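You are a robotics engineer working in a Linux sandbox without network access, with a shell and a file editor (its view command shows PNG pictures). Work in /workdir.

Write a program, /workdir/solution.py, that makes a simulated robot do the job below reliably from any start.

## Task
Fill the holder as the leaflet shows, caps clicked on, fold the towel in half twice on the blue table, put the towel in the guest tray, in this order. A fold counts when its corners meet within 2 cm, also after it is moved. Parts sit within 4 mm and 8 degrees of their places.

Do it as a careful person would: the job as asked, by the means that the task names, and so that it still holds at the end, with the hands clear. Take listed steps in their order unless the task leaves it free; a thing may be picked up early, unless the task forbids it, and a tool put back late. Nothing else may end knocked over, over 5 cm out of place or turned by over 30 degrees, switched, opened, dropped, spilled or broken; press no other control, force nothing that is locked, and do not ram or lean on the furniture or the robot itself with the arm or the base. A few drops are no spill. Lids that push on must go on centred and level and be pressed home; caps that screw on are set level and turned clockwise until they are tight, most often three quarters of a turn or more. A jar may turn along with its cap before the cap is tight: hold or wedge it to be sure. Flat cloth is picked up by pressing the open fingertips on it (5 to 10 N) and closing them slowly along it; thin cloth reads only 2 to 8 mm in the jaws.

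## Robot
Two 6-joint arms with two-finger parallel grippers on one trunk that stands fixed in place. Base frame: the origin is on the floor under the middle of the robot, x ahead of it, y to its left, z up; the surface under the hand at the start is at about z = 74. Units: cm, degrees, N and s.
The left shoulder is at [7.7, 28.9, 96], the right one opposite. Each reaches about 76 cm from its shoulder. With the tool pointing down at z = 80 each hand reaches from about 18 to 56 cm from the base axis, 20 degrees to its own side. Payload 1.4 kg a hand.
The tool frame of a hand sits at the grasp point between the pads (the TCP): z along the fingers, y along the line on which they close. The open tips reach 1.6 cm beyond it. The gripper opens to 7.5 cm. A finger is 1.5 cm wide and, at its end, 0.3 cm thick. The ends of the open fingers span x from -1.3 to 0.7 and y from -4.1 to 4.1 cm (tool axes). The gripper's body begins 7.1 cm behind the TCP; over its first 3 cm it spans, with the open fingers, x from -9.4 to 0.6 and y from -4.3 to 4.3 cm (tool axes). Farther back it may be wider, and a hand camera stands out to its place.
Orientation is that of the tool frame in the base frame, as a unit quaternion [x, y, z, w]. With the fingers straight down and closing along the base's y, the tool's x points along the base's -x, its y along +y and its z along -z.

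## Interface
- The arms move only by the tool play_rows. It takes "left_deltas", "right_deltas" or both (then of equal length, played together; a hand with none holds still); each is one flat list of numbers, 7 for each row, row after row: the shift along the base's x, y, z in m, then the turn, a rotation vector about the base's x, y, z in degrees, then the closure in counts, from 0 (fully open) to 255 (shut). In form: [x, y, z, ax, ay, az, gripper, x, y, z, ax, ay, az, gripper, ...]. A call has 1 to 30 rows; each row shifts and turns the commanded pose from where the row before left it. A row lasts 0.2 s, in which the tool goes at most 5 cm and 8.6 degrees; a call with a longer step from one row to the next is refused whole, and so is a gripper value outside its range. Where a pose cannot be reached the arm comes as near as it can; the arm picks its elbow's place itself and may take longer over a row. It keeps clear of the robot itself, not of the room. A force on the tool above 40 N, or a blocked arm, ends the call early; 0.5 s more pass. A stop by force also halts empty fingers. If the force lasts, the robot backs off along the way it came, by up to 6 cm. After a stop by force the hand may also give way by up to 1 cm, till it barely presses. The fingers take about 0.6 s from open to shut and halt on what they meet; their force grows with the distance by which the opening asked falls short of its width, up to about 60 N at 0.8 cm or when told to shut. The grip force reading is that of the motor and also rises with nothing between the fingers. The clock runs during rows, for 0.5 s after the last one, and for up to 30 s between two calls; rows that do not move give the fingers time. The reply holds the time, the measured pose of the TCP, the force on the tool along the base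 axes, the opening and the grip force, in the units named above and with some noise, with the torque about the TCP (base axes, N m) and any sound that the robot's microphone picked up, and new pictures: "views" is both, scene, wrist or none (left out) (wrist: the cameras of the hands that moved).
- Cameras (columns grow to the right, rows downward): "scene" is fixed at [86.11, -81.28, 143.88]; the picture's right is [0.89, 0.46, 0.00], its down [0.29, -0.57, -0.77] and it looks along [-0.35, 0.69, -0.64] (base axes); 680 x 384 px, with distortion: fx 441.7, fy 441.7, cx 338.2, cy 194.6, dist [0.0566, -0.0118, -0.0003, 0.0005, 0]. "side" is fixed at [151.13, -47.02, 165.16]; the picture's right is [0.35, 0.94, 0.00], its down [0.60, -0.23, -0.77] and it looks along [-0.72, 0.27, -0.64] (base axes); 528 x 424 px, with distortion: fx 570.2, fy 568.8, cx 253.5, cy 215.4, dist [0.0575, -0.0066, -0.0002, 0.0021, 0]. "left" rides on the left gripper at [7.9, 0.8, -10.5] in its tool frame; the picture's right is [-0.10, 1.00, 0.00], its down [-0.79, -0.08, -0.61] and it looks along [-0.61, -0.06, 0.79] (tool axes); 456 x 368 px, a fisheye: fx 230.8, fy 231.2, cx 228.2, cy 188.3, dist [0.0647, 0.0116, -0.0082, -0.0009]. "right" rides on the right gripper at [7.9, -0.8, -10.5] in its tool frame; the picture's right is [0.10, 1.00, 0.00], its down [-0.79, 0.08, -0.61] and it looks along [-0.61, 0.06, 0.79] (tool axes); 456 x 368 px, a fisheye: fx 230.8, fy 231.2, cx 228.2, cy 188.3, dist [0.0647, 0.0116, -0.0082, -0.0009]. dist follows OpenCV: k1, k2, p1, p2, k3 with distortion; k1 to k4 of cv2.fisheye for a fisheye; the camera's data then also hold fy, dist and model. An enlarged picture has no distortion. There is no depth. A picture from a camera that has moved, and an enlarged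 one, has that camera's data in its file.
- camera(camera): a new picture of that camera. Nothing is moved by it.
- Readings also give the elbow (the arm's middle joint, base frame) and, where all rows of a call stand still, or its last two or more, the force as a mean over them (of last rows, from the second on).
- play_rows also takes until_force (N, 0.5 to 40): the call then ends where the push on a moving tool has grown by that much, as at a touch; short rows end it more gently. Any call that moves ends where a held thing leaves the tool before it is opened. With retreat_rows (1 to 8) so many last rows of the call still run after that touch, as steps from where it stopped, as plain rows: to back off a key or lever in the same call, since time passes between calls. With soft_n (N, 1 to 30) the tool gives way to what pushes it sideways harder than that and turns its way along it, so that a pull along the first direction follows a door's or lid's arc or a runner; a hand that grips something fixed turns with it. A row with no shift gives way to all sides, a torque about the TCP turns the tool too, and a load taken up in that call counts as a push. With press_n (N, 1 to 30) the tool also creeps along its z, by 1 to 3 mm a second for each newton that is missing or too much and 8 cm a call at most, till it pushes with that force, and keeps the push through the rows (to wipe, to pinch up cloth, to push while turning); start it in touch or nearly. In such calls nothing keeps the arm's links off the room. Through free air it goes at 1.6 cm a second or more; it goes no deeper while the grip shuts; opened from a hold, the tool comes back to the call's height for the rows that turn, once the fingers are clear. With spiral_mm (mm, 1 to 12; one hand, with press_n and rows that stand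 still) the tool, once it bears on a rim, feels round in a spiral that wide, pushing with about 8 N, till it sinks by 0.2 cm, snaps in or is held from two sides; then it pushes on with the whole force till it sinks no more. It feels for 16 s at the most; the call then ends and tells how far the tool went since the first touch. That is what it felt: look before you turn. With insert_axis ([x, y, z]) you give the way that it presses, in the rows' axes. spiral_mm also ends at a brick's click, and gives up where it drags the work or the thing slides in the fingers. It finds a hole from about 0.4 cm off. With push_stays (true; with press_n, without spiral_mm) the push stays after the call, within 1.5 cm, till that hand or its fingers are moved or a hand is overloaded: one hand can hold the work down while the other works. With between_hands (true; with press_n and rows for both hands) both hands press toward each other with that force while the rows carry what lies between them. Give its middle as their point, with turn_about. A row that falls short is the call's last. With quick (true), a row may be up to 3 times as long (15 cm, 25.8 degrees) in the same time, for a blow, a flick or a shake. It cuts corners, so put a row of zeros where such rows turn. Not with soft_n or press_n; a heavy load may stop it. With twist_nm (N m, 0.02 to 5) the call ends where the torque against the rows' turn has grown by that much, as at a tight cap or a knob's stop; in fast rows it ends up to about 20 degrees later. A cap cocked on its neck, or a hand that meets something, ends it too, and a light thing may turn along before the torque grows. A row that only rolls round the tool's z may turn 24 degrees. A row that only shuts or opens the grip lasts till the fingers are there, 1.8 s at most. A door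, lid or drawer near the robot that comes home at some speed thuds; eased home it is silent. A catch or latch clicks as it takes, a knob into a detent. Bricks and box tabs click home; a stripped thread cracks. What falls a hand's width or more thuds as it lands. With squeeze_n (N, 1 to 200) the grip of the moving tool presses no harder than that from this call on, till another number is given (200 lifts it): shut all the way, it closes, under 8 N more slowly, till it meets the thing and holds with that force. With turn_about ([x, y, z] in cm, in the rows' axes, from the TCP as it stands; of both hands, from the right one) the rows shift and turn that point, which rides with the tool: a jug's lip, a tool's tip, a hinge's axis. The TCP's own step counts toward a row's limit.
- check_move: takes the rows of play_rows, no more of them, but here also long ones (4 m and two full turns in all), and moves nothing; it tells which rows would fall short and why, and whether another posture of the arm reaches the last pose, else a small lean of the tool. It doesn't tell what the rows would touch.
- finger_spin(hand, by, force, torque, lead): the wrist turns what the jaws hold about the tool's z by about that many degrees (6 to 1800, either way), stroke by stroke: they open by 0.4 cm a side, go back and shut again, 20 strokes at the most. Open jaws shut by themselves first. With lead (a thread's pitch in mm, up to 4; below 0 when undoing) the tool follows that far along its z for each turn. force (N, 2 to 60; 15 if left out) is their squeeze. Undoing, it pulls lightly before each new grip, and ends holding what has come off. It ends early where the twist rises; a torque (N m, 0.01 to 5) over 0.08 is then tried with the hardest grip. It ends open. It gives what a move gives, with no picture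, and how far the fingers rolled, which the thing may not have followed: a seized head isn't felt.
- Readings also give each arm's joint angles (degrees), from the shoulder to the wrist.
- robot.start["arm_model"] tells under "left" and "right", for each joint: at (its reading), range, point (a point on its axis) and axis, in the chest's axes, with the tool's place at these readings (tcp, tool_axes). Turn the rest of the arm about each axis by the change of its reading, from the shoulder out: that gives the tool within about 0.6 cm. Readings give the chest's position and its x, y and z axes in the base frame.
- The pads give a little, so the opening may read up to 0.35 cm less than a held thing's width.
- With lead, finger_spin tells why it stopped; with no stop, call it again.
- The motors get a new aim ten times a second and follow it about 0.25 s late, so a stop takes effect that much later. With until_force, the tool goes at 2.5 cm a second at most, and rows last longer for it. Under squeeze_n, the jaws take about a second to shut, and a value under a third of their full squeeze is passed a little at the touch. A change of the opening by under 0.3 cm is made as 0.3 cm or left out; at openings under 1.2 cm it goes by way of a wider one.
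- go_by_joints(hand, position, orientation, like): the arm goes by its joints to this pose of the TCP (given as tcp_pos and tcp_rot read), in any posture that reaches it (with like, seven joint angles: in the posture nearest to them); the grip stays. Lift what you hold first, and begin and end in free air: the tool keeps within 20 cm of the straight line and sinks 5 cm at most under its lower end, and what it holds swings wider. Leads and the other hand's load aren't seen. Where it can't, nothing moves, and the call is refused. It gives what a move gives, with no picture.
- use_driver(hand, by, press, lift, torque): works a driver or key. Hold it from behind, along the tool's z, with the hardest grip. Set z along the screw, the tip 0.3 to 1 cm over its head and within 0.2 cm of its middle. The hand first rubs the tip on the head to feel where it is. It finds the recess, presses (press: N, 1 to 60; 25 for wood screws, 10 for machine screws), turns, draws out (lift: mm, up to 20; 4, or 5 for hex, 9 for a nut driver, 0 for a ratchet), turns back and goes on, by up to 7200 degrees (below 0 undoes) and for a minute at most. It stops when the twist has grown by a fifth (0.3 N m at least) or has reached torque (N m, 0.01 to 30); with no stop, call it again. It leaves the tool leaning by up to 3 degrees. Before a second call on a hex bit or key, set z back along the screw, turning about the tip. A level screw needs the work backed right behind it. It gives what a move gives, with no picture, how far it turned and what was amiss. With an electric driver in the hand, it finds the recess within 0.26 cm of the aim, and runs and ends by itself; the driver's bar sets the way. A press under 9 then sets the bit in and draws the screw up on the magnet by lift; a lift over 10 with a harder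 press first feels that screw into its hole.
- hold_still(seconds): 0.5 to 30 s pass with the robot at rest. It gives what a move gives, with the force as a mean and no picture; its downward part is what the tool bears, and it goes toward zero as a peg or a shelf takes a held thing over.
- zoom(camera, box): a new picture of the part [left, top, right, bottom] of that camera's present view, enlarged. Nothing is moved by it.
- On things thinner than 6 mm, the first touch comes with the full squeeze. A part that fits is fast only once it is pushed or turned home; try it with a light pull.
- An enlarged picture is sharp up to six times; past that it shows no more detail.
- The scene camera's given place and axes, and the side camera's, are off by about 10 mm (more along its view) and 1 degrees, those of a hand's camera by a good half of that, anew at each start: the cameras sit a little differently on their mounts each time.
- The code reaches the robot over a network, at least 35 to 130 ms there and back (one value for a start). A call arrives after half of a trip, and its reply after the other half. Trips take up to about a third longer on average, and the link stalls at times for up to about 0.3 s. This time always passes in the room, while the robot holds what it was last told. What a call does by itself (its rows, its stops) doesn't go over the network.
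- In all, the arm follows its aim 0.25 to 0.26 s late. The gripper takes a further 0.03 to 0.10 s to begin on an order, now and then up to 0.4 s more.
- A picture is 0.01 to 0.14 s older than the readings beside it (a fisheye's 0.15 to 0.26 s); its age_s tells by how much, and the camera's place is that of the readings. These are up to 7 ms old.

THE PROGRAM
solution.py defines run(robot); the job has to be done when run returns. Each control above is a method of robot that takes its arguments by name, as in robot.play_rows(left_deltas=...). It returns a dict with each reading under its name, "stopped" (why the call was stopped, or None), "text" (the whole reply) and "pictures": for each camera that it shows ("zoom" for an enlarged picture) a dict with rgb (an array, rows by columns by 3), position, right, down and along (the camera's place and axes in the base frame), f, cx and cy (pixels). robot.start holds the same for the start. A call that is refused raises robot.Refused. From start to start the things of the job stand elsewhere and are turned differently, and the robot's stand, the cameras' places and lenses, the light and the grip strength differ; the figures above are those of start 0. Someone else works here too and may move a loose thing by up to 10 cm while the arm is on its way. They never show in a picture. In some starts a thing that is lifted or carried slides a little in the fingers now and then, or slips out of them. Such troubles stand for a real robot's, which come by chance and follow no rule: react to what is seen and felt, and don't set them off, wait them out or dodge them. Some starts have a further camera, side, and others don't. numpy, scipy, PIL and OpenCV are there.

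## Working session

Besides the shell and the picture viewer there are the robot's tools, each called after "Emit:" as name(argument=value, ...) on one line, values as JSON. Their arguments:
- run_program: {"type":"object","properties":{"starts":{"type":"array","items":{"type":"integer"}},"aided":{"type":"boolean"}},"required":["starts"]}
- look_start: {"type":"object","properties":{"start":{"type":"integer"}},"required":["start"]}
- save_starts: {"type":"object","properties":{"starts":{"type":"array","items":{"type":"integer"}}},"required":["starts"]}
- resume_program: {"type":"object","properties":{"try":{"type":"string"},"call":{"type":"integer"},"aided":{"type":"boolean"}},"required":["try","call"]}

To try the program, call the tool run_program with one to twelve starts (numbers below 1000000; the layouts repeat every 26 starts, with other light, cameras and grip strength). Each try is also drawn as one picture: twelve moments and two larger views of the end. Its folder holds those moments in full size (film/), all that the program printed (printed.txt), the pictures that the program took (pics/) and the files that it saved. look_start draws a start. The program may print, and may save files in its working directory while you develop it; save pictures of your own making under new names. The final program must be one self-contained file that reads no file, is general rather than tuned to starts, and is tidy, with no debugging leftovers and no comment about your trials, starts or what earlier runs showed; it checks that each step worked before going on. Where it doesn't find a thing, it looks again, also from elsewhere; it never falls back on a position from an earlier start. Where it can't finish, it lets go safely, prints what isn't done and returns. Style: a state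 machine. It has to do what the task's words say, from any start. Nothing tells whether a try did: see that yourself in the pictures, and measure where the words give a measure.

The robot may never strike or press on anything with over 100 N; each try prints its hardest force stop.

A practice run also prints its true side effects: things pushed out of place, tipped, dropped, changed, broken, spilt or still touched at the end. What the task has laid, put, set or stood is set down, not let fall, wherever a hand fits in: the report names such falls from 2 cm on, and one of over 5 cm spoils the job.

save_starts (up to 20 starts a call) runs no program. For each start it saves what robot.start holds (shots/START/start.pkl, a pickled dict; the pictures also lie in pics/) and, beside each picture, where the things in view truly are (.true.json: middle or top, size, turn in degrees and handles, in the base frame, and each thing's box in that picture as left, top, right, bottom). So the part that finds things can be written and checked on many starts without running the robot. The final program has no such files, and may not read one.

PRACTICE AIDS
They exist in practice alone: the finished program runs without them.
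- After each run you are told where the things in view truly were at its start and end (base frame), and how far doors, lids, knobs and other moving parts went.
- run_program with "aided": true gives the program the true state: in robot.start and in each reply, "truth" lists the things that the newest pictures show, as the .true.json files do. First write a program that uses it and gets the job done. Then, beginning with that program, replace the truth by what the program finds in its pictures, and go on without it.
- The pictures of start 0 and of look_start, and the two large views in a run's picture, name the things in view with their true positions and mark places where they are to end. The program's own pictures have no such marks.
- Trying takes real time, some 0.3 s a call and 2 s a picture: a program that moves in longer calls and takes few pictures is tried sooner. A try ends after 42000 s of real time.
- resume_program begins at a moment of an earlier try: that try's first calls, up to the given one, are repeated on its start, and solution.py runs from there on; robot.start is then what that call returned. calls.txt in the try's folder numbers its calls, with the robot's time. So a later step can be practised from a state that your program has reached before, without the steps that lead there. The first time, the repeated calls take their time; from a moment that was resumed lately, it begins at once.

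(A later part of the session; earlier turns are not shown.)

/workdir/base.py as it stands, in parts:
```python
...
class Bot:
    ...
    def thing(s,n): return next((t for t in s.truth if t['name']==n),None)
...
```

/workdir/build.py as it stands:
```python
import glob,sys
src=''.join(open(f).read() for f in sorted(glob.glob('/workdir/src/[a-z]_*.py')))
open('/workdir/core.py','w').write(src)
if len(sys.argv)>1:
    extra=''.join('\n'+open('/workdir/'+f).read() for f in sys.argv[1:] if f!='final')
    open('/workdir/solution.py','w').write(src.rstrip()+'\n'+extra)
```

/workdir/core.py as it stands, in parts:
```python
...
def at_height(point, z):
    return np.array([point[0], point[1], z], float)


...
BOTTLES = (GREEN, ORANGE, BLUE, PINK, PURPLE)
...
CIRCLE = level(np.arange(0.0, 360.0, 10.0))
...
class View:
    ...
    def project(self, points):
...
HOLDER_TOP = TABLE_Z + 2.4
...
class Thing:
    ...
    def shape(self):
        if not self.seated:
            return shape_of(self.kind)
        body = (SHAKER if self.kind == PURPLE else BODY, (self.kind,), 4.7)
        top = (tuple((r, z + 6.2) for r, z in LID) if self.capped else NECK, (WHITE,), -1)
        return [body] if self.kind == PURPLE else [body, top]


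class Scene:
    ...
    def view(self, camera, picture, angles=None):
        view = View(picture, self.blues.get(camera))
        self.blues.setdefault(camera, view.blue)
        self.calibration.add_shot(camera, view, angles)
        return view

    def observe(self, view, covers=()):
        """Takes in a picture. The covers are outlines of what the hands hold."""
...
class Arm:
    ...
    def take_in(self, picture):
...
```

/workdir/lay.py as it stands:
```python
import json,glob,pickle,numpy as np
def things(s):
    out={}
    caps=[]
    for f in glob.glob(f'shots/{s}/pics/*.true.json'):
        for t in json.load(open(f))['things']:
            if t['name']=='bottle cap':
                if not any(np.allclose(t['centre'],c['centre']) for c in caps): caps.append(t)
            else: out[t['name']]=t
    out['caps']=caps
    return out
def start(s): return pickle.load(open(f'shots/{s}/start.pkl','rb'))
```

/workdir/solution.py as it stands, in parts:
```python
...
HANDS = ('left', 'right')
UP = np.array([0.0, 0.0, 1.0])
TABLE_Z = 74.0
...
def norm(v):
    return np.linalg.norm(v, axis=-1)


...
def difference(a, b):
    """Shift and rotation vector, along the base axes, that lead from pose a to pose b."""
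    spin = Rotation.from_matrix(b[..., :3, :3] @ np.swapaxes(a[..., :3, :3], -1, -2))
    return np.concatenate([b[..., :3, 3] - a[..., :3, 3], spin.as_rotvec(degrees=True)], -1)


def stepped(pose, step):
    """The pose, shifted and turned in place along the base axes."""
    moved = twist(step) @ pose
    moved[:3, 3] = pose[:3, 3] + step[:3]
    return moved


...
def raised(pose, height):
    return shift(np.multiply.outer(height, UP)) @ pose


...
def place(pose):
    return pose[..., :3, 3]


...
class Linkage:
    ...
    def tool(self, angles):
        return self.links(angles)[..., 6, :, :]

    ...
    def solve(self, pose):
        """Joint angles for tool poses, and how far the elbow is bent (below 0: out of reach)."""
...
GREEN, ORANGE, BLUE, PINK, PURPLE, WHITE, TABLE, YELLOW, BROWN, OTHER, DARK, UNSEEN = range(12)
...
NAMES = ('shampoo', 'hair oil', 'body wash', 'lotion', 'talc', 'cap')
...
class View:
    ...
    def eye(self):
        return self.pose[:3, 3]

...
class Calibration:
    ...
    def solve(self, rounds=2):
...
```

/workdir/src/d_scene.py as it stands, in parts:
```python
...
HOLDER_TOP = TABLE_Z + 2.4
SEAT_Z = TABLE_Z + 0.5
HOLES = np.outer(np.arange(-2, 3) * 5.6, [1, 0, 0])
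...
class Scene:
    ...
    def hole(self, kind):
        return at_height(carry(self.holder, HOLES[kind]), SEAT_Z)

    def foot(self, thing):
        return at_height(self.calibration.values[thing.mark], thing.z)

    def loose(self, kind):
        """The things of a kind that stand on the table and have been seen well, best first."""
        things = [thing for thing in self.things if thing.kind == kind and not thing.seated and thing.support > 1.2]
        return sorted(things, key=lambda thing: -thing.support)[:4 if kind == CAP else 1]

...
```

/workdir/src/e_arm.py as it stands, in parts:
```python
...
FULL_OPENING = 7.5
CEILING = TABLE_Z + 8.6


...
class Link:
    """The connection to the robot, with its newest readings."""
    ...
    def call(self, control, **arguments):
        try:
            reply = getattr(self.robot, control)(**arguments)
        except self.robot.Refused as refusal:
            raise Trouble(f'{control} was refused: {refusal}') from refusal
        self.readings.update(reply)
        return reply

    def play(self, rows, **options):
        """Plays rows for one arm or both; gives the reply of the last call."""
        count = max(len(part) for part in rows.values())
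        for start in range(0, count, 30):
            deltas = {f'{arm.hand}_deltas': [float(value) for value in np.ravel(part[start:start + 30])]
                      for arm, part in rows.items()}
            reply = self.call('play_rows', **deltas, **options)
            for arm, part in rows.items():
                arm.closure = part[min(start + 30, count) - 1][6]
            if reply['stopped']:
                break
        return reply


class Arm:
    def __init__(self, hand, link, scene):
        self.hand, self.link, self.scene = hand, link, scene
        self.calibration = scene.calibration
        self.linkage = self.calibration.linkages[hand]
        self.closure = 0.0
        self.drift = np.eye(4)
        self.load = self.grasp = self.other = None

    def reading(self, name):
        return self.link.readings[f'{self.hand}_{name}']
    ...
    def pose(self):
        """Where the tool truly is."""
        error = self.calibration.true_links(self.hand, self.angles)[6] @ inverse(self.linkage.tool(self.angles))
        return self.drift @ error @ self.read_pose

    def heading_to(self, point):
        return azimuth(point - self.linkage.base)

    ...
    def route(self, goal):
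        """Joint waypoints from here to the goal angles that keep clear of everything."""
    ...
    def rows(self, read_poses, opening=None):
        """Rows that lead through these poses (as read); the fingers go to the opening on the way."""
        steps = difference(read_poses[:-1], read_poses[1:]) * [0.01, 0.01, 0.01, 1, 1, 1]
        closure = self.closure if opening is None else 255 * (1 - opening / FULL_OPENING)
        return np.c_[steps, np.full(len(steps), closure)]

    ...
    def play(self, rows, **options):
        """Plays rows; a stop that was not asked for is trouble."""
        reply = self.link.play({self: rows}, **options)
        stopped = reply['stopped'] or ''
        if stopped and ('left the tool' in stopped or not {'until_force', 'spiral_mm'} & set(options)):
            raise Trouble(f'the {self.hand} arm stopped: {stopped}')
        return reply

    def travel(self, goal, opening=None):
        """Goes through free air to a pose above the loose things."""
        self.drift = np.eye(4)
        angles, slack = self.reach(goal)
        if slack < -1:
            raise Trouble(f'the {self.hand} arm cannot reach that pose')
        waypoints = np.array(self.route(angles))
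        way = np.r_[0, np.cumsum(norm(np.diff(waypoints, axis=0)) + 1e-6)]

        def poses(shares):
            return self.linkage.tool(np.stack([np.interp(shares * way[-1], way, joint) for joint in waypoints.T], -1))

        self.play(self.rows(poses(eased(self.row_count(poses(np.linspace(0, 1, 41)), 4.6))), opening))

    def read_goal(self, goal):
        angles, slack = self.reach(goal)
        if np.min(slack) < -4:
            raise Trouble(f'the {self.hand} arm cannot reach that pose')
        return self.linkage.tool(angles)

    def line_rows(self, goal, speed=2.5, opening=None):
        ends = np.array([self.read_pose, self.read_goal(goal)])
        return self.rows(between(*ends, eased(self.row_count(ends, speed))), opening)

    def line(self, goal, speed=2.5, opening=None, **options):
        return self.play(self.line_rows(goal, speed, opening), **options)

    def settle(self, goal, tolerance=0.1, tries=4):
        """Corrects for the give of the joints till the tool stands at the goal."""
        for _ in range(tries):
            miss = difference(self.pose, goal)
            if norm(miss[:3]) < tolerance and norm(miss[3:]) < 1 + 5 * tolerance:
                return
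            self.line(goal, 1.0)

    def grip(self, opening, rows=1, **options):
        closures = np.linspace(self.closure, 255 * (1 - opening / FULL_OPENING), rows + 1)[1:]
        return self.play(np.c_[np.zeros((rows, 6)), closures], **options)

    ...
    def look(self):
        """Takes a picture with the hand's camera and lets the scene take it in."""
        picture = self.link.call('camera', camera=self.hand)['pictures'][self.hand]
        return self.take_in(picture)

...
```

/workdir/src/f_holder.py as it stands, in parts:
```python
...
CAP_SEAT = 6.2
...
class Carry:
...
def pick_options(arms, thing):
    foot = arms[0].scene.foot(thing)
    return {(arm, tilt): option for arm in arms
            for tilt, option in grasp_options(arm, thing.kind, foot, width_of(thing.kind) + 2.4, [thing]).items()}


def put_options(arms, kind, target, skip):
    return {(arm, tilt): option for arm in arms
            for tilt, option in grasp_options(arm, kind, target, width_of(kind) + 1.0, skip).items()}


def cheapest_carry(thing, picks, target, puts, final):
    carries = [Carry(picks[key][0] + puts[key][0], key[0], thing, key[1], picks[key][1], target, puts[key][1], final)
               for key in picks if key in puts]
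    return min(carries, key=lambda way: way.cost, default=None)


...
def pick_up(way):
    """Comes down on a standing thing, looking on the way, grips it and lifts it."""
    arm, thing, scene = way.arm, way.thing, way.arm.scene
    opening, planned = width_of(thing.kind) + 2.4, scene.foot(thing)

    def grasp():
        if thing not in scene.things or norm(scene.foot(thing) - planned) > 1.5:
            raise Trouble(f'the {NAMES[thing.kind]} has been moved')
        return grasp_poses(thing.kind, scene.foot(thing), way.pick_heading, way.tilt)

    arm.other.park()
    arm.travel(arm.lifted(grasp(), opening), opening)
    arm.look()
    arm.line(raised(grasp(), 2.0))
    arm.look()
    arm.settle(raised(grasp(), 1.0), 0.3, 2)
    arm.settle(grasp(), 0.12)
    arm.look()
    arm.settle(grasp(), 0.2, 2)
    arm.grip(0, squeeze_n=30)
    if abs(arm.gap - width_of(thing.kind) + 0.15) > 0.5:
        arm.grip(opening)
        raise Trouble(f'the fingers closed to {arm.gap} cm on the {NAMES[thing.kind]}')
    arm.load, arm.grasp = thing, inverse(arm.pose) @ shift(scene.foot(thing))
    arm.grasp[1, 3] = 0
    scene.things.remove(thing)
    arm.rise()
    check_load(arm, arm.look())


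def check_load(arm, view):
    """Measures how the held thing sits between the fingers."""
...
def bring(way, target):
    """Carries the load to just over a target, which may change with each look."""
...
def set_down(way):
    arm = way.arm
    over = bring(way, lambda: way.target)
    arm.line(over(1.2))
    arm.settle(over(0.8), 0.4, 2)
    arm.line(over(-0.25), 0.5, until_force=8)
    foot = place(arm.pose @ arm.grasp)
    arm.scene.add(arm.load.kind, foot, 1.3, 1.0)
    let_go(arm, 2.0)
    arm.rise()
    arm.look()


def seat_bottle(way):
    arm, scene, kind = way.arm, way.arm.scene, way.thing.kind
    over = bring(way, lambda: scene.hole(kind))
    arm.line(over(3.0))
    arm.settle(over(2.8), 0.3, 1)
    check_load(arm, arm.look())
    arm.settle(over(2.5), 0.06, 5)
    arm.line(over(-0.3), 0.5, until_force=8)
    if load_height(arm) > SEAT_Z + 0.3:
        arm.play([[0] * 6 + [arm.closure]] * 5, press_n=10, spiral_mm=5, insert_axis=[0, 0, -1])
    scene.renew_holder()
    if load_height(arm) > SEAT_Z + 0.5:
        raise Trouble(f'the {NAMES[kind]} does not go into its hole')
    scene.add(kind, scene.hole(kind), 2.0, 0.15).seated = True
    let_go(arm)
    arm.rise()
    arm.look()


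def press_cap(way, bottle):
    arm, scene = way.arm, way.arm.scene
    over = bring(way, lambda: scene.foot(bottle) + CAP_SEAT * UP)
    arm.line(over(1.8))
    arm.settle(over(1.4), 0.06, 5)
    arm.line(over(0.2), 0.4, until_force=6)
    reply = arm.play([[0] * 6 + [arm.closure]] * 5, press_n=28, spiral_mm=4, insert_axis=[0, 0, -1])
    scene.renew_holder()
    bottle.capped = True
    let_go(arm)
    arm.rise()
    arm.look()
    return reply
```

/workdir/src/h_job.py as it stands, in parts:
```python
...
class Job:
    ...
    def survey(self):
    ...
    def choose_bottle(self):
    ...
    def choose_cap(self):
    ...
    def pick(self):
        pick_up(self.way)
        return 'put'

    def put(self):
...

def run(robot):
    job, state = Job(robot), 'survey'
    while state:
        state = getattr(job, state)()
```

```bash
cd /workdir && python - <<'E'
import re
s=open('src/e_arm.py').read()
s=s.replace('''            reply = self.call('play_rows', **deltas, **options)
            for arm, part in rows.items():
                arm.closure = part[min(start + 30, count) - 1][6]
''','''            reply = self.call('play_rows', **deltas, **options)
            for arm, part in rows.items():
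                arm.follow(np.array(part[start:start + 30], float), reply['stopped'] or '', 'press_n' in options)
''')
s=s.replace('''        self.drift = np.eye(4)
        self.load = self.grasp = self.other = None
''','''        self.drift = np.eye(4)
        self.command, self.lag = self.read_pose, np.zeros(6)
        self.load = self.grasp = self.other = None
''')
s=s.replace('''    def heading_to(self, point):''','''    def follow(self, rows, stopped, pressed):
        """Keeps track of the commanded pose and closure through rows that have been played."""
        way = [self.command]
        for row in rows:
            way += [stepped(way[-1], row[:6] * ROW_UNITS * share) for share in (0.25, 0.5, 0.75, 1)]
        self.command, self.closure = way[-1], rows[-1, 6]
        if "row's line" in stopped:
            self.command = min(way, key=lambda pose: norm(place(pose) - place(self.read_pose)))
        elif stopped or pressed:
            self.command = self.read_pose

    def heading_to(self, point):''')
s=s.replace('''CEILING = TABLE_Z + 8.6
''','''CEILING = TABLE_Z + 8.8
ROW_UNITS = np.array([100, 100, 100, 1, 1, 1])
''')
s=s.replace("steps = difference(read_poses[:-1], read_poses[1:]) * [0.01, 0.01, 0.01, 1, 1, 1]","steps = difference(read_poses[:-1], read_poses[1:]) / ROW_UNITS")
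s=s.replace('''        waypoints = np.array(self.route(angles))
''','''        waypoints = np.array(self.route(angles))
        self.lag = np.zeros(6)
''')
s=s.replace('''        def poses(shares):
            return self.linkage.tool(np.stack([np.interp(shares * way[-1], way, joint) for joint in waypoints.T], -1))
''','''        ahead = difference(self.linkage.tool(waypoints[0]), self.command)

        def poses(shares):
            angles = np.stack([np.interp(shares * way[-1], way, joint) for joint in waypoints.T], -1)
            return np.array([stepped(pose, ahead * (1 - share)) for pose, share in zip(self.linkage.tool(angles), shares)])
''')
s=s.replace("ends = np.array([self.read_pose, self.read_goal(goal)])","ends = np.array([self.command, stepped(self.read_goal(goal), -self.lag)])")
a=s.index('    def settle('); b=s.index('    def grip(')
s=s[:a]+'''    def approach(self, goal, speed=2.0, **options):
        """A straight move after which the joints' lag is noted, for the next move the same way."""
        reply = self.line(goal, speed, **options)
        if not reply['stopped']:
            self.lag = self.lag + 0.7 * difference(goal, self.pose)
        return reply

    def miss(self, goal):
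        return place(self.pose) - place(goal)

'''+s[b:]
open('src/e_arm.py','w').write(s)
s=open('src/d_scene.py').read()
s=s.replace("SEAT_Z = TABLE_Z + 0.5","SEAT_Z = TABLE_Z + 0.8")
open('src/d_scene.py','w').write(s)
s=open('src/f_holder.py').read()
s=s.replace('''    arm.line(raised(grasp(), 2.0))
    arm.look()
    arm.settle(raised(grasp(), 1.0), 0.3, 2)
    arm.settle(grasp(), 0.12)
    arm.look()
    arm.settle(grasp(), 0.2, 2)
''','''    arm.approach(raised(grasp(), 2.0))
    arm.look()
    arm.approach(grasp(), 1.0)
    arm.look()
    if norm(arm.miss(grasp())) > 0.25:
        arm.approach(grasp())
''')
s=s.replace('''    arm.line(over(1.2))
    arm.settle(over(0.8), 0.4, 2)
''','''    arm.approach(over(1.2))
''')
s=s.replace('''    arm.line(over(3.0))
    arm.settle(over(2.8), 0.3, 1)
    check_load(arm, arm.look())
    arm.settle(over(2.5), 0.06, 5)
''','''    arm.approach(over(3.4))
    check_load(arm, arm.look())
    arm.approach(over(2.1), 0.7)
''')
s=s.replace('''    arm.line(over(1.8))
    arm.settle(over(1.4), 0.06, 5)
''','''    arm.approach(over(2.6))
    check_load(arm, arm.look())
    arm.approach(over(1.4), 0.7)
''')
open('src/f_holder.py','w').write(s)
E
cat > dev.py <<'E'
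# ---- development instrumentation only ----
import pickle as _pk, time as _tm, sys as _sys, os as _os, traceback as _tb, types as _ty, glob as _gl
np.set_printoptions(precision=2,suppress=True,linewidth=200,legacy='1.25')
_LOG=open('log.txt','w'); _T0=_tm.time(); _TR={'all':[],'n0':0}; _CALLS=[]
def L(*a):
    print(*a,file=_LOG); _LOG.flush()
def ncall(): return _TR['n0']+len(_CALLS)
_call=Link.call
def _logged(self,control,**k):
    r=_call(self,control,**k); _CALLS.append((control,k,{a:({c:{x:y for x,y in d.items() if x!='rgb'} for c,d in b.items()} if a=='pictures' else b) for a,b in r.items()}))
    if r.get('truth'): _TR['all']=r['truth']
    n=ncall(); fn=[f.name for f in _tb.extract_stack()[-7:-1] if f.name not in('play','run','_logged','<module>','g','<genexpr>','<listcomp>','work','w_')][-3:]
    if control=='play_rows':
        o={a:b for a,b in k.items() if 'deltas' not in a}; hs=[h for h in HANDS if h+'_deltas' in k]
        extra=[l[:90] for l in r['text'].split('\n') if any(w in l for w in('sound','heard','click','short','spiral','felt','touch','thud','microphone'))]
        L(n,'t%.0f'%r['time_s'],'>'.join(fn),len(k[hs[0]+'_deltas'])//7,o or '',*['%s %s F%s gap %s/%s'%(h[0],np.array(r[h+'_tcp_pos']),np.array(r[h+'_wrist_force']),r[h+'_finger_gap'],r[h+'_finger_force']) for h in hs],(r['stopped'] or '')[:75],*extra)
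    else: L(n,control,*k.values(),'>'.join(fn))
    for c,p in (r.get('pictures') or {}).items():
        if p.get('rgb') is not None:
            _os.makedirs('my',exist_ok=True); cv2.imwrite('my/%03d_%s.png'%(n,c),p['rgb'][...,::-1])
    return r
Link.call=_logged
def truth(name): return [t for t in _TR['all'] if name in t['name']]
def near(p,d=3.5): return [(t['name'][-12:],t['centre'],t['tilt']) for t in _TR['all'] if 'centre' in t and norm(np.array(t['centre'])-p)<d and 'tilt' in t]
def after(owner,name,note):
    f=getattr(owner,name) if owner else globals()[name]
    def w_(*a,**k):
        r=f(*a,**k); L('     ',name,*note(r,*a)); return r
    if owner: setattr(owner,name,w_)
    else: globals()[name]=w_
after(Arm,'approach',lambda r,arm,goal,*a:(difference(goal,arm.pose),))
after(None,'check_load',lambda q,arm,view:('q %.2f'%q,place(arm.grasp),'foot',place(arm.pose@arm.grasp),near(place(arm.pose))))
def _snap(job,state):
    _sys.modules[__name__]=m=_ty.ModuleType(__name__); m.__dict__.update(globals())
    rb,job.link.robot=job.link.robot,None; pics=job.link.readings.pop('pictures',None)
    _os.makedirs('snap',exist_ok=True)
    try: _pk.dump((job,state,ncall()),open('snap/%03d.pkl'%ncall(),'wb'))
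    except Exception as e: L('snap failed',repr(e))
    job.link.robot=rb
    if pics is not None: job.link.readings['pictures']=pics
class _Un(_pk.Unpickler):
    def find_class(self,m,n): return globals()[n] if n in globals() and 'numpy' not in m and m!='builtins' else super().find_class(m,n)
def resumed(robot):
    p=open('/workdir/resume.txt').read().strip()
    job,state,n=_Un(open('/workdir/runs/'+p,'rb')).load(); _TR['n0']=n
    job.link.robot=robot; job.link.readings.update(robot.start); _TR['all']=robot.start.get('truth') or []
    for k,v in vars(Job(robot,)).items() if False else (): job.__dict__.setdefault(k,v)
    return job,state
def _note(job,name,r):
    w=getattr(job,'way',None)
    if name.startswith('choose') and r=='pick': L('   way',NAMES[w.thing.kind],w.arm.hand,'tilt',w.tilt,'cost %.1f'%w.cost,'final',w.final,'at',job.scene.foot(w.thing),'to',w.target)
    if name in('survey','search'): L('   things',[(t.kind,job.scene.foot(t)[:2].round(1).tolist(),round(t.support,1)) for t in job.scene.things])
def _wrap(name):
    f=getattr(Job,name)
    def g(self):
        L('==',name,'call',ncall(),'real %.0f'%(_tm.time()-_T0)); _snap(self,name)
        try: r=f(self)
        except Trouble as e: L('   TROUBLE',e); raise
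        _note(self,name,r); return r
    setattr(Job,name,g)
for _n in getattr(Job,'STATES',('survey','choose_bottle','choose_cap','pick','put')): _wrap(_n)
def main(robot):
    job,state=resumed(robot) if robot.start.get('time_s',1)>0 else (Job(robot),'survey')
    job.work(state)
def run(robot):
    try: main(robot)
    except Exception: L(_tb.format_exc()); print(_tb.format_exc().splitlines()[-1])
    finally: _pk.dump(_CALLS,open('calls.pkl','wb'))
E
cat > x1.py <<'E'
def main(robot):
    job=Job(robot); job.survey(); sc=job.scene
    # one bottle, then a cap
    job.choose_bottle()
    th=sc.loose(PINK)[0]
    job.way=cheapest_carry(th,pick_options(job.arms,th),sc.hole(PINK),put_options(job.arms,PINK,sc.hole(PINK),[th]),True)
    job.pick(); job.put()
    job.choose_cap(); job.pick()
    _snap(job,'put')
    arm=job.way.arm; bottle=job.bottle
    over=bring(job.way,lambda: sc.foot(bottle)+CAP_SEAT*UP)
    arm.approach(over(2.6)); check_load(arm,arm.look()); arm.approach(over(1.4),.7)
    L('bottle',sc.foot(bottle),sc.hole(PINK),truth('lotion'),truth('holder'))
    _snap(job,'x')
    for h in np.arange(1.1,-1.6,-.3):
        r=arm.line(over(h),.4); K=arm.linkage
        r=arm.play([[0]*6+[arm.closure]]*3)
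        L('   h %.1f'%h,'foot',place(arm.pose@arm.grasp),'dq',K.solve(arm.command)[0]-arm.angles,'F',r[arm.hand+'_mean force'],'M',r[arm.hand+'_ft_torque'],near(place(arm.pose),6))
    arm.look()
E
python - <<'E'
s=open('/workdir/src/h_job.py').read()
s=s.replace('''

def run(robot):
    job, state = Job(robot), 'survey'
    while state:
        state = getattr(job, state)()
''','''
    def work(self, state):
        while state:
            state = getattr(self, state)()


def run(robot):
    Job(robot).work('survey')
''')
open('/workdir/src/h_job.py','w').write(s)
E
python build.py dev.py x1.py && python -c "import ast;ast.parse(open('solution.py').read())"
```

```text
(no output)
```

Emit:
run_program(starts=[18,0], aided=true)

```text
start 18: the program ran to its end; ended at 99 s after 79 calls; force stops 0; side effects: gs cap2 is still touched; picture: runs/014_start18/film.png
truly, at the start (base frame, cm): mini shampoo bottle middle [40.0, 35.9, 77.6], turned -53.0 degrees; mini hair oil bottle middle [18.2, 33.6, 77.6], turned 150.0 degrees; mini body wash bottle middle [32.5, 33.8, 77.6], turned -35.0 degrees; mini lotion bottle middle [32.7, 43.8, 77.6], turned 28.0 degrees; talc shaker middle [23.7, 18.9, 77.3], turned 108.0 degrees; bottle cap middle [54.5, 48.9, 74.8], turned -144.0 degrees; bottle cap middle [35.9, 27.9, 74.8], turned -83.0 degrees; bottle cap middle [43.9, 27.7, 74.8], turned 75.0 degrees; bottle cap middle [29.4, 20.6, 74.8], turned -170.0 degrees; towel middle [34.2, -0.6, 76.3], its own corners [[34.0, 9.2, 74.3], [30.2, -4.1, 74.3], [30.7, -13.4, 77.0], [42.0, 9.0, 74.3]], 22% lying open; blue table top [49.0, 8.0, 74.0], turned -90.0 degrees; tray top [36.7, -27.9, 74.5], turned -117.0 degrees; guest tray middle [36.7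, -27.9, 75.4], turned -117.0 degrees; bottle holder middle [47.5, 8.0, 75.2], turned -90.0 degrees
truly, at the end (base frame, cm): mini shampoo bottle middle [40.0, 35.9, 77.6], turned -53.0 degrees; mini hair oil bottle middle [18.2, 33.6, 77.6], turned 150.0 degrees; mini body wash bottle middle [32.5, 33.8, 77.6], turned -35.0 degrees; mini lotion bottle middle [47.6, 2.3, 78.4], turned -34.0 degrees; talc shaker middle [23.7, 18.9, 77.3], turned 108.0 degrees; bottle cap middle [54.5, 48.9, 74.8], turned -144.0 degrees; bottle cap middle [35.9, 27.9, 74.8], turned -83.0 degrees; bottle cap middle [47.7, 2.2, 82.0], turned 45.0 degrees; bottle cap middle [29.4, 20.6, 74.8], turned -170.0 degrees; towel middle [34.2, -0.6, 76.3], its own corners [[34.0, 9.2, 74.3], [30.2, -4.1, 74.3], [30.7, -13.4, 77.0], [42.0, 9.0, 74.3]], 22% lying open; blue table top [49.0, 8.0, 74.0], turned -90.0 degrees; tray top [36.7, -27.9, 74.5], turned -117.0 degrees; bottle holder middle [47.5, 8.0, 75.2], turned -90.0 degrees; leaflet middle [68.3, 17.6, 87.3], turned -81.0 degrees; guest tray middle [36.7, -27.9, 75.4], turned -117.0 degrees

start 0: the program ran to its end; ended at 93 s after 44 calls; force stops 0; side effects: gs bottle3 is still touched; picture: runs/014_start0/film.png
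truly, at the start (base frame, cm): mini shampoo bottle middle [22.2, 4.5, 77.6], turned -44.0 degrees; mini hair oil bottle middle [37.7, 16.0, 77.6], turned 0.0 degrees; mini body wash bottle middle [39.8, 27.1, 77.6], turned 13.0 degrees; mini lotion bottle middle [32.6, -6.4, 77.6], turned -63.0 degrees; talc shaker middle [45.0, 12.4, 77.3], turned -27.0 degrees; bottle cap middle [21.5, 10.8, 74.8], turned -145.0 degrees; bottle cap middle [32.0, 6.0, 74.8], turned -31.0 degrees; bottle cap middle [32.2, 20.5, 74.8], turned -26.0 degrees; bottle cap middle [46.5, 3.4, 74.8], turned 89.0 degrees; towel middle [53.1, -16.4, 76.1], its own corners [[44.6, -13.7, 74.3], [55.3, -21.4, 74.3], [56.1, -24.1, 77.1], [46.2, -5.3, 74.3]], 24% lying open; blue table top [64.3, 4.9, 74.0], turned -45.0 degrees; tray top [75.0, -30.8, 74.5], turned -31.0 degrees; bottle holder middle [63.3, 3.9, 75.2], turned -45.0 degrees
truly, at the end (base frame, cm): mini shampoo bottle middle [22.2, 4.5, 77.6], turned -44.0 degrees; mini hair oil bottle middle [37.7, 16.0, 77.6], turned 0.0 degrees; mini body wash bottle middle [39.8, 27.1, 77.6], turned 13.0 degrees; mini lotion bottle middle [69.0, 0.7, 80.0], turned -79.0 degrees; talc shaker middle [45.0, 12.4, 77.3], turned -27.0 degrees; bottle cap middle [21.5, 10.8, 74.8], turned -145.0 degrees; bottle cap middle [32.0, 6.0, 74.8], turned -31.0 degrees; bottle cap middle [32.2, 20.5, 74.8], turned -26.0 degrees; bottle cap middle [46.5, 3.4, 74.8], turned 89.0 degrees; towel middle [53.1, -16.4, 76.1], its own corners [[44.6, -13.7, 74.3], [55.3, -21.4, 74.3], [56.1, -24.1, 77.1], [46.2, -5.3, 74.3]], 24% lying open; blue table top [64.3, 4.9, 74.0], turned -45.0 degrees; tray top [75.0, -30.8, 74.5], turned -31.0 degrees; bottle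 holder middle [63.3, 3.9, 75.2], turned -45.0 degrees; leaflet middle [72.7, 30.7, 87.3], turned -45.0 degrees; guest tray middle [75.0, -30.8, 75.4], turned -31.0 degrees
<run_path>.Trouble: the lotion does not go into its hole
```

```bash
cd /workdir && sed -n '/== pick/,$p' runs/014_start18/log.txt | cut -c1-250; echo; sed -n '/== pick/,/Traceback/p' runs/014_start0/log.txt | cut -c1-250
```

```text
== pick call 26 real 36
27 t45 pick>pick_up>travel 13  l [32.66 43.59 85.93] F[ 1.2  0.8 -0.7] gap 5.6/0.0 
28 camera left pick>pick_up>look
29 t47 pick_up>approach>line 4  l [32.68 43.81 80.88] F[-0.6 -0.1  0.4] gap 5.6/0.1 
      approach [ 0.14 -0.01  0.17  0.26 -0.47 -0.08]
30 camera left pick>pick_up>look
31 t48 pick_up>approach>line 4  l [32.61 43.94 78.52] F[0.  0.3 0.3] gap 5.6/0.0 
      approach [-0.05  0.05 -0.02  0.16  0.13  0.02]
32 camera left pick>pick_up>look
33 t50 pick>pick_up>grip 1 {'squeeze_n': 30} l [32.52 43.81 78.38] F[-1.5 -0.9 -0.8] gap 3.01/25.8 
34 t52 pick_up>rise>line 6  l [32.42 43.59 88.22] F[-0.5  0.  -1.5] gap 3.01/26.8 
35 camera left pick>pick_up>look
      check_load q 0.47 [ 1.17 -0.    4.03] foot [31.83 43.67 83.8 ] [('otion bottle', [32.5, 43.7, 87.4], 1)]
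== put call 35 real 48
36 t56 seat_bottle>bring>travel 16  l [47.39  2.68 88.58] F[ 0.5 -0.3 -0.1] gap 3.01/26.6 
37 camera left seat_bottle>bring>look
      check_load q 0.53 [ 1.2  -0.03  4.01] foot [46.89  2.48 84.21] [('otion bottle', [47.5, 2.6, 87.6], 1)]
38 t58 seat_bottle>approach>line 5  l [47.33  2.51 82.76] F[ 0.7 -0.2 -0.9] gap 3.01/26.3 
      approach [-0.01 -0.01  0.19  0.17 -0.05  0.04]
39 camera left put>seat_bottle>look
      check_load q 0.40 [ 1.22 -0.04  3.98] foot [46.92  2.35 78.35] [('otion bottle', [47.5, 2.5, 81.8], 1)]
40 t59 seat_bottle>approach>line 3  l [47.24  2.52 81.32] F[ 0.7 -0.5  0.2] gap 3.01/27.0 
      approach [-0.03  0.02  0.01  0.35  0.03 -0.02]
41 t61 put>seat_bottle>line 7 {'until_force': 8} l [47.3   2.52 79.31] F[0.2 1.  3.7] gap 3.01/26.5 
42 t62 seat_bottle>let_go>grip 1  l [47.29  2.52 79.36] F[-0.2 -0.8 -0.6] gap 4.22/0.1 
43 t64 seat_bottle>rise>line 4  l [47.22  2.61 85.09] F[-0.3  0.6 -0.3] gap 4.22/0.1 
44 camera left put>seat_bottle>look
== choose_cap call 44 real 63
   way cap left tilt 10.0 cost 3.4 final True at [43.19 27.7  74.  ] to [46.91  2.28 81.  ]
== pick call 44 real 64
45 t67 pick>pick_up>travel 9  l [43.76 27.56 85.46] F[ 0.4  0.9 -0.1] gap 4.9/0.1 
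46 camera left pick>pick_up>look
47 t69 pick_up>approach>line 5  l [43.89 27.52 78.4 ] F[0.6 0.4 0.1] gap 4.9/0.0 
      approach [ 0.18 -0.27  0.24 -0.08 -0.4  -0.45]
48 camera left pick>pick_up>look
49 t70 pick_up>approach>line 3  l [43.67 27.87 76.16] F[ 0.6 -0.2  1.2] gap 4.9/0.0 
      approach [ 0.06  0.15  0.05 -0.12  0.1   0.19]
50 camera left pick>pick_up>look
51 t72 pick>pick_up>grip 1 {'squeeze_n': 30} l [43.45 27.96 75.97] F[-0.4 -0.1  0.4] gap 2.4/26.4 
52 t74 pick_up>rise>line 6  l [43.23 27.89 85.73] F[-0.5 -0.6 -0.4] gap 2.4/27.0 
53 camera left pick>pick_up>look
      check_load q 0.38 [-0.17  0.03  1.81] foot [43.   27.87 83.7 ] [('bottle cap', [43.6, 27.9, 84.6], 1)]
54 t76 main>bring>travel 8  l [47.15  2.5  87.2 ] F[ 2.7 -1.8  0.1] gap 2.4/26.2 
55 camera left main>bring>look
      check_load q 0.60 [-0.13 -0.02  1.73] foot [46.84  2.23 85.23] [('bottle cap', [47.4, 2.2, 85.8], 0)]
56 t77 main>approach>line 1  l [47.29  2.49 85.94] F[ 2.5 -1.7  0.8] gap 2.4/26.6 
      approach [ 0.06 -0.04  0.36 -0.39 -0.47  0.1 ]
57 camera left _run_code>main>look
      check_load q 0.36 [-0.11 -0.05  1.73] foot [46.86  2.17 83.89] [('bottle cap', [47.5, 2.2, 84.6], 1)]
58 t79 main>approach>line 3  l [47.32  2.52 84.55] F[ 0.6 -0.1  0.8] gap 2.4/25.7 
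      approach [-0.02 -0.07  0.09 -0.09  0.02  0.02]
bottle [46.9   2.29 74.8 ] [46.84  2.36 74.8 ] [{'name': 'mini lotion bottle', 'centre': [47.5, 2.3, 78.4], 'size': [3.2, 3.2, 7.2], 'yaw': -34.0, 'tilt': 0, 'foot_top_z': [74.8, 82.0]}] [{'name': 'bottle holder', 'centre': [47.5, 8.0, 75.2], 'size':
59 t80 main>line 2  l [47.35  2.55 84.2 ] F[-0.5 -0.5  0.7] gap 2.4/26.4 
60 t81 _run_code>main 3  l [47.35  2.55 84.2 ] F[-0.1 -1.   0.3] gap 2.4/26.5 
   h 1.1 foot [46.9   2.24 82.14] dq [ 0.06  0.42 -0.03 -0.04  0.18 -0.15] F [0.06, -0.12, 0.16] M [-0.01, -0.01, -0.05] [('otion bottle', [47.5, 2.3, 78.4], 0), ('bottle cap', [47.6, 2.2, 82.9], 1)]
61 t82 main>line 1  l [47.31  2.58 83.8 ] F[-0.8  0.3 -0.3] gap 2.4/26.4 
62 t83 _run_code>main 3  l [47.31  2.58 83.8 ] F[0.3 0.  0.4] gap 2.4/26.2 
   h 0.8 foot [46.86  2.27 81.74] dq [ 0.06  0.46 -0.32  0.11  0.18 -0.15] F [0.26, -0.34, 0.0] M [-0.03, 0.01, -0.02] [('otion bottle', [47.5, 2.3, 78.4], 0), ('bottle cap', [47.5, 2.3, 82.5], 1)]
63 t84 main>line 1  l [47.26  2.6  83.46] F[ 2.  -2.3 -0.2] gap 2.4/26.1 
64 t85 _run_code>main 3  l [47.24  2.62 83.41] F[ 1.1 -0.3  0.9] gap 2.4/26.2 
   h 0.5 foot [46.78  2.31 81.35] dq [ 0.06  0.51 -0.53  0.18  0.18 -0.15] F [0.07, -0.25, -0.01] M [0.0, 0.0, 0.02] [('otion bottle', [47.5, 2.3, 78.4], 0), ('bottle cap', [47.5, 2.3, 82.1], 1)]
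65 t86 main>line 1  l [47.31  2.53 83.36] F[ 1.6 -0.7  0.5] gap 2.4/26.2 
66 t87 _run_code>main 3  l [47.34  2.57 83.33] F[-0.7  0.2  2.2] gap 2.4/26.5 
   h 0.2 foot [46.88  2.26 81.27] dq [-0.04  0.37  0.13 -0.14  0.18 -0.15] F [0.01, -0.15, 1.22] M [-0.07, 0.03, 0.0] [('otion bottle', [47.5, 2.3, 78.4], 1), ('bottle cap', [47.6, 2.3, 82.0], 1)]
67 t88 main>line 1  l [47.35  2.57 83.32] F[-0.7  0.   2.5] gap 2.4/26.2 
68 t89 _run_code>main 3  l [47.35  2.57 83.31] F[ 0.4 -0.5  2.3] gap 2.4/26.1 
   h -0.1 foot [46.89  2.26 81.25] dq [-0.04  0.75  0.06 -0.26  0.18 -0.15] F [-0.15, -0.19, 2.49] M [-0.02, -0.02, 0.01] [('otion bottle', [47.5, 2.3, 78.4], 1), ('bottle cap', [47.6, 2.3, 82.0], 1)]
69 t90 main>line 1  l [47.37  2.56 83.26] F[ 0.3 -1.1  6.4] gap 2.4/26.4 
70 t91 _run_code>main 3  l [47.37  2.56 83.27] F[ 0.5 -0.9  5.7] gap 2.4/26.3 
   h -0.4 foot [46.91  2.25 81.21] dq [-0.04  0.84  0.48 -0.76  0.18 -0.15] F [0.7, -0.75, 5.8] M [-0.01, -0.01, -0.03] [('otion bottle', [47.5, 2.3, 78.4], 0), ('bottle cap', [47.6, 2.3, 82.0], 1)]
71 t92 main>line 1  l [47.38  2.55 83.25] F[ 0.6 -0.7  6. ] gap 2.4/26.2 
72 t93 _run_code>main 3  l [47.38  2.55 83.26] F[ 1.3 -0.6  5.7] gap 2.4/26.2 
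   h -0.7 foot [46.92  2.24 81.2 ] dq [-0.03  0.93  0.97 -1.35  0.18 -0.15] F [1.19, -0.74, 6.24] M [-0.04, -0.03, -0.01] [('otion bottle', [47.6, 2.3, 78.4], 0), ('bottle cap', [47.6, 2.3, 82.0], 1)]
73 t94 main>line 1  l [47.39  2.54 83.23] F[ 1.1 -1.2  6.6] gap 2.4/26.6 
74 t95 _run_code>main 3  l [47.39  2.54 83.24] F[ 0.2 -1.4  7.4] gap 2.4/26.2 
   h -1.0 foot [46.94  2.23 81.18] dq [-0.03  1.14  1.25 -1.74  0.18 -0.16] F [1.24, -0.95, 7.04] M [-0.05, 0.0, -0.01] [('otion bottle', [47.6, 2.3, 78.4], 0), ('bottle cap', [47.6, 2.3, 82.0], 1)]
75 t96 main>line 1  l [47.4   2.53 83.22] F[ 1.3 -1.4  8. ] gap 2.4/26.5 
76 t97 _run_code>main 3  l [47.4   2.53 83.22] F[ 1.4 -0.6  7.1] gap 2.4/26.4 
   h -1.3 foot [46.95  2.22 81.16] dq [-0.03  1.36  1.5  -2.11  0.18 -0.16] F [1.03, -0.85, 7.66] M [-0.03, -0.01, 0.01] [('otion bottle', [47.6, 2.3, 78.4], 0), ('bottle cap', [47.6, 2.2, 82.0], 1)]
77 t98 main>line 1  l [47.4   2.55 83.2 ] F[ 0.6 -0.8  8.9] gap 2.4/26.9 
78 t99 _run_code>main 3  l [47.4   2.55 83.2 ] F[1.2 0.2 9.2] gap 2.4/26.8 
   h -1.6 foot [46.95  2.24 81.14] dq [-0.03  1.59  1.74 -2.47  0.18 -0.16] F [1.08, -0.73, 8.65] M [0.0, -0.03, -0.03] [('otion bottle', [47.6, 2.3, 78.4], 0), ('bottle cap', [47.7, 2.2, 82.0], 1)]
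79 camera left _run_code>main>look

== pick call 26 real 41
27 t53 pick_up>park>travel 30  l [ 22.01  49.41 100.42] F[0.1 0.  0.6] gap 7.5/0.1 
28 t54 pick_up>park>travel 3  l [ 20.09  49.46 100.22] F[1.2 1.  0.2] gap 7.5/0.0 
29 t58 pick>pick_up>travel 18  r [31.43 -6.49 87.15] F[-1.1  0.4  0.2] gap 5.61/0.0 
30 camera right pick>pick_up>look
31 t60 pick_up>approach>line 4  r [31.19 -6.32 82.51] F[ 0.2 -0.1  1.3] gap 5.61/0.0 
      approach [-0.01 -0.01  0.2  -0.07 -0.18  0.2 ]
32 camera right pick>pick_up>look
33 t62 pick_up>approach>line 3  r [31.29 -6.21 80.19] F[-1.1  0.5  1.2] gap 5.61/0.1 
      approach [ 0.06 -0.02 -0.07 -0.15 -0.01  0.16]
34 camera right pick>pick_up>look
35 t63 pick>pick_up>grip 1 {'squeeze_n': 30} r [31.38 -6.26 80.18] F[ 0.5  0.8 -0.8] gap 2.97/28.5 
36 t65 pick_up>rise>line 6  r [31.28 -6.53 89.98] F[-0.5  0.4 -0.9] gap 2.97/28.1 
37 camera right pick>pick_up>look
      check_load q 0.21 [3.96 0.   2.8 ] foot [32.7  -6.81 83.72] [('otion bottle', [32.5, -6.7, 87.3], 1)]
== put call 37 real 59
38 t69 seat_bottle>bring>travel 14  r [66.72  0.39 90.7 ] F[2.4 1.1 0. ] gap 2.97/28.3 
39 camera right seat_bottle>bring>look
      check_load q 0.21 [3.96 0.   2.8 ] foot [67.96  0.26 84.2 ] [('otion bottle', [67.8, 0.5, 87.7], 0)]
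40 t71 seat_bottle>approach>line 5  r [66.58  0.49 84.71] F[ 0.3 -0.4 -0.2] gap 2.97/28.3 
      approach [-0.41 -0.    0.03  0.04  0.52  0.41]
41 camera right put>seat_bottle>look
      check_load q 0.26 [3.96 0.   2.8 ] foot [67.87  0.25 78.38] [('otion bottle', [67.7, 0.4, 81.9], 0)]
42 t72 seat_bottle>approach>line 3  r [66.72  0.37 83.12] F[ 0.5  1.  -0.8] gap 2.97/28.4 
      approach [-0.04 -0.11 -0.1  -0.27  0.21 -0.24]
43 t74 put>seat_bottle>line 7 {'until_force': 8} r [67.62  0.8  82.74] F[-0.9  0.7  2.1] gap 2.97/27.6 
44 t92 main>put>seat_bottle 5 {'press_n': 10, 'spiral_mm': 5, 'insert_axis': [0, 0, -1]} r [67.54  0.25 82.15] F[0.5 1.5 7.2] gap 2.95/28.0  the right tool went since the first touch: [-0.4, -0.4, -0.33]
   TROUBLE the lotion does not go into its hole
Traceback (most recent call last):
```

```bash
cd /workdir && cat > rp.py <<'E'
"""offline replay helpers"""
import pickle,glob,os,sys
import core
from core import *
import lay
np.set_printoptions(precision=2,suppress=True,linewidth=200,legacy='1.25')
class Un(pickle.Unpickler):
    def find_class(self,m,n): return getattr(core,n) if hasattr(core,n) and 'numpy' not in m and m!='builtins' else super().find_class(m,n)
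def snap(run,n): return Un(open(f'runs/{run}/snap/{n:03d}.pkl','rb')).load()[0]
def calls(run):
    C=pickle.load(open(f'runs/{run}/calls.pkl','rb'))
    n0=int(open(f'runs/{run}/log.txt').read().split('call ')[1].split()[0])
    return {n0+i+1:c for i,c in enumerate(C)}
def picture(run,C,n):
    (cam,p),=C[n][2]['pictures'].items(); p=dict(p); p['rgb']=cv2.imread(f'runs/{run}/my/{n:03d}_{cam}.png')[...,::-1].copy(); return cam,p
def start(run):
    f=f'runs/{run}/start.pkl'
    return pickle.load(open(f,'rb')) if os.path.exists(f) else lay.start(int(run.split('start')[1]))
class Fake:
    class Refused(Exception): pass
    def __init__(s,run): s.start=start(run)
def draw(view,pts,col=(255,0,0),img=None,z=2):
    if img is None: img=cv2.resize(np.clip(view.image,0,255).astype(np.uint8),None,fx=z,fy=z,interpolation=cv2.INTER_CUBIC)
    for p in view.project(np.reshape(pts,(-1,3))):
        if np.isfinite(p).all() and abs(p).max()<5000: cv2.circle(img,tuple(np.round((p+.5)*z-.5).astype(int).tolist()),1,col,-1)
    return img
def show(imgs,cols=3,f='v/a.png'):
    h=max(i.shape[0] for i in imgs); w=max(i.shape[1] for i in imgs); rows=-(-len(imgs)//cols)
    M=np.zeros((rows*h,min(cols,len(imgs))*w,3),np.uint8)
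    for k,i in enumerate(imgs): M[k//cols*h:k//cols*h+i.shape[0],k%cols*w:k%cols*w+i.shape[1]]=i
    cv2.imwrite(f,M[...,::-1])
E
python - <<'E'
s=open('dev.py').read()
s=s.replace("    try: main(robot)","    _pk.dump(dict(robot.start),open('start.pkl','wb'))\n    try: main(robot)")
open('dev.py','w').write(s)
E
cat > p5.py <<'E'
from rp import *
run='014_start0'; C=calls(run); job=Job(Fake(run)); sc=job.scene; cal=sc.calibration
P=job.link.readings['pictures']
for cam in('side','scene'):
    if cam in P: sc.observe(sc.view(cam,P[cam]))
for a in job.arms: a.take_in(P[a.hand])
ims=[]
def sig(): m=sc.holder_mark; return np.sqrt(np.diag(cal.covariance)[m])
for n,(c,k,r) in C.items():
    job.link.readings.update(r)
    if c=='camera':
        cam,p=picture(run,C,n); arm=job.arms[HANDS.index(cam)]; b=len(cal.bearings)
        v=arm.take_in(p)
        rings=[x for x in cal.bearings[b:] if x[2][0]==sc.holder_mark[0]]
        print(n,cam,cal.values[sc.holder_mark],sig(),'rings',len(rings),'things',len(v.seen),'eye',v.eye)
        if n in(2,4,6,8,10,12,39,41,37): ims.append(draw(v,[at_height(sc.hole(k),HOLDER_TOP)+CIRCLE*2.2 for k in BOTTLES],z=1.4))
for t in sc.things: print(t.kind,sc.foot(t))
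for h in HANDS: print(cal.values[cal.blocks[h]])
show(ims)
E
python p5.py
```

```text
3 right [ 64.21   3.81 -45.19] [0.78 0.74 0.56] rings 4 things 3 eye [ 47.95 -18.43  95.24]
5 right [ 64.04   3.74 -45.2 ] [0.77 0.74 0.55] rings 3 things 0 eye [ 47.25 -23.91  89.53]
7 right [ 63.83   3.82 -45.14] [0.77 0.73 0.55] rings 2 things 7 eye [ 28.71 -12.76  94.09]
9 right [ 63.76   3.84 -45.08] [0.76 0.73 0.54] rings 4 things 2 eye [37.72 -1.68 96.45]
11 right [ 63.73   3.83 -45.11] [0.76 0.73 0.53] rings 1 things 0 eye [47.49 -1.89 94.86]
13 right [ 63.79   3.8  -45.08] [0.76 0.72 0.53] rings 2 things 5 eye [21.97 10.58 95.04]
16 left [ 63.64   3.75 -44.94] [0.72 0.7  0.49] rings 0 things 5 eye [20.33 34.08 95.28]
18 left [ 65.51   3.92 -46.08] [0.69 0.69 0.47] rings 3 things 1 eye [46.22 21.31 98.04]
20 left [ 64.67   4.79 -45.69] [0.51 0.55 0.46] rings 0 things 2 eye [30.21 25.36 94.04]
22 left [ 64.6    4.72 -45.52] [0.5  0.53 0.46] rings 0 things 3 eye [17.98 30.09 94.86]
24 left [ 64.71   5.18 -45.65] [0.46 0.49 0.64] rings 3 things 0 eye [50.7  27.49 93.82]
26 left [ 64.49   4.79 -45.21] [0.41 0.44 0.59] rings 1 things 3 eye [55.78 11.24 99.79]
30 right [ 64.51   4.5  -45.38] [0.38 0.41 0.6 ] rings 0 things 6 eye [ 23.61 -16.26  85.14]
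32 right [ 64.48   4.42 -45.46] [0.38 0.41 0.6 ] rings 0 things 6 eye [ 23.5  -16.21  80.58]
34 right [ 64.47   4.42 -45.51] [0.38 0.41 0.6 ] rings 0 things 3 eye [ 23.58 -16.18  78.3 ]
37 right [ 64.4   4.3 -45.7] [0.38 0.4  0.59] rings 0 things 6 eye [ 23.17 -16.44  88.3 ]
39 right [ 64.36   4.28 -45.77] [0.38 0.4  0.59] rings 0 things 0 eye [56.32 -6.81 88.45]
41 right [ 64.22   4.24 -46.24] [0.38 0.4  0.49] rings 4 things 0 eye [56.25 -6.74 82.68]
0 [23.07  4.87 74.  ]
4 [45.95 12.6  74.  ]
2 [40.77 26.84 74.  ]
1 [38.63 16.35 74.  ]
5 [92.54 42.31 74.  ]
5 [43.54 11.   74.  ]
5 [32.92  6.18 74.  ]
5 [33.21 20.48 74.  ]
5 [22.53 10.99 74.  ]
5 [47.48  3.64 74.  ]
5 [88.56 34.49 74.  ]
[ 0.81 -1.1  -0.13  0.2  -1.42  0.08  0.14  0.88  0.52  0.63 -0.9  -0.35 -1.36  0.    0.03 -0.48  0.73  0.76  2.46 -4.39  0.01 -0.01 -0.    0.    0.08 -0.07]
[-0.17  0.25  0.2   2.51 -1.25  1.71  0.08  0.44  1.85  0.96 -0.66  0.18 -1.76 -0.   -0.18 -0.08 -0.47  0.14 -0.18 -0.16 -0.02  0.05  0.04 -0.13 -0.07  0.08]
```

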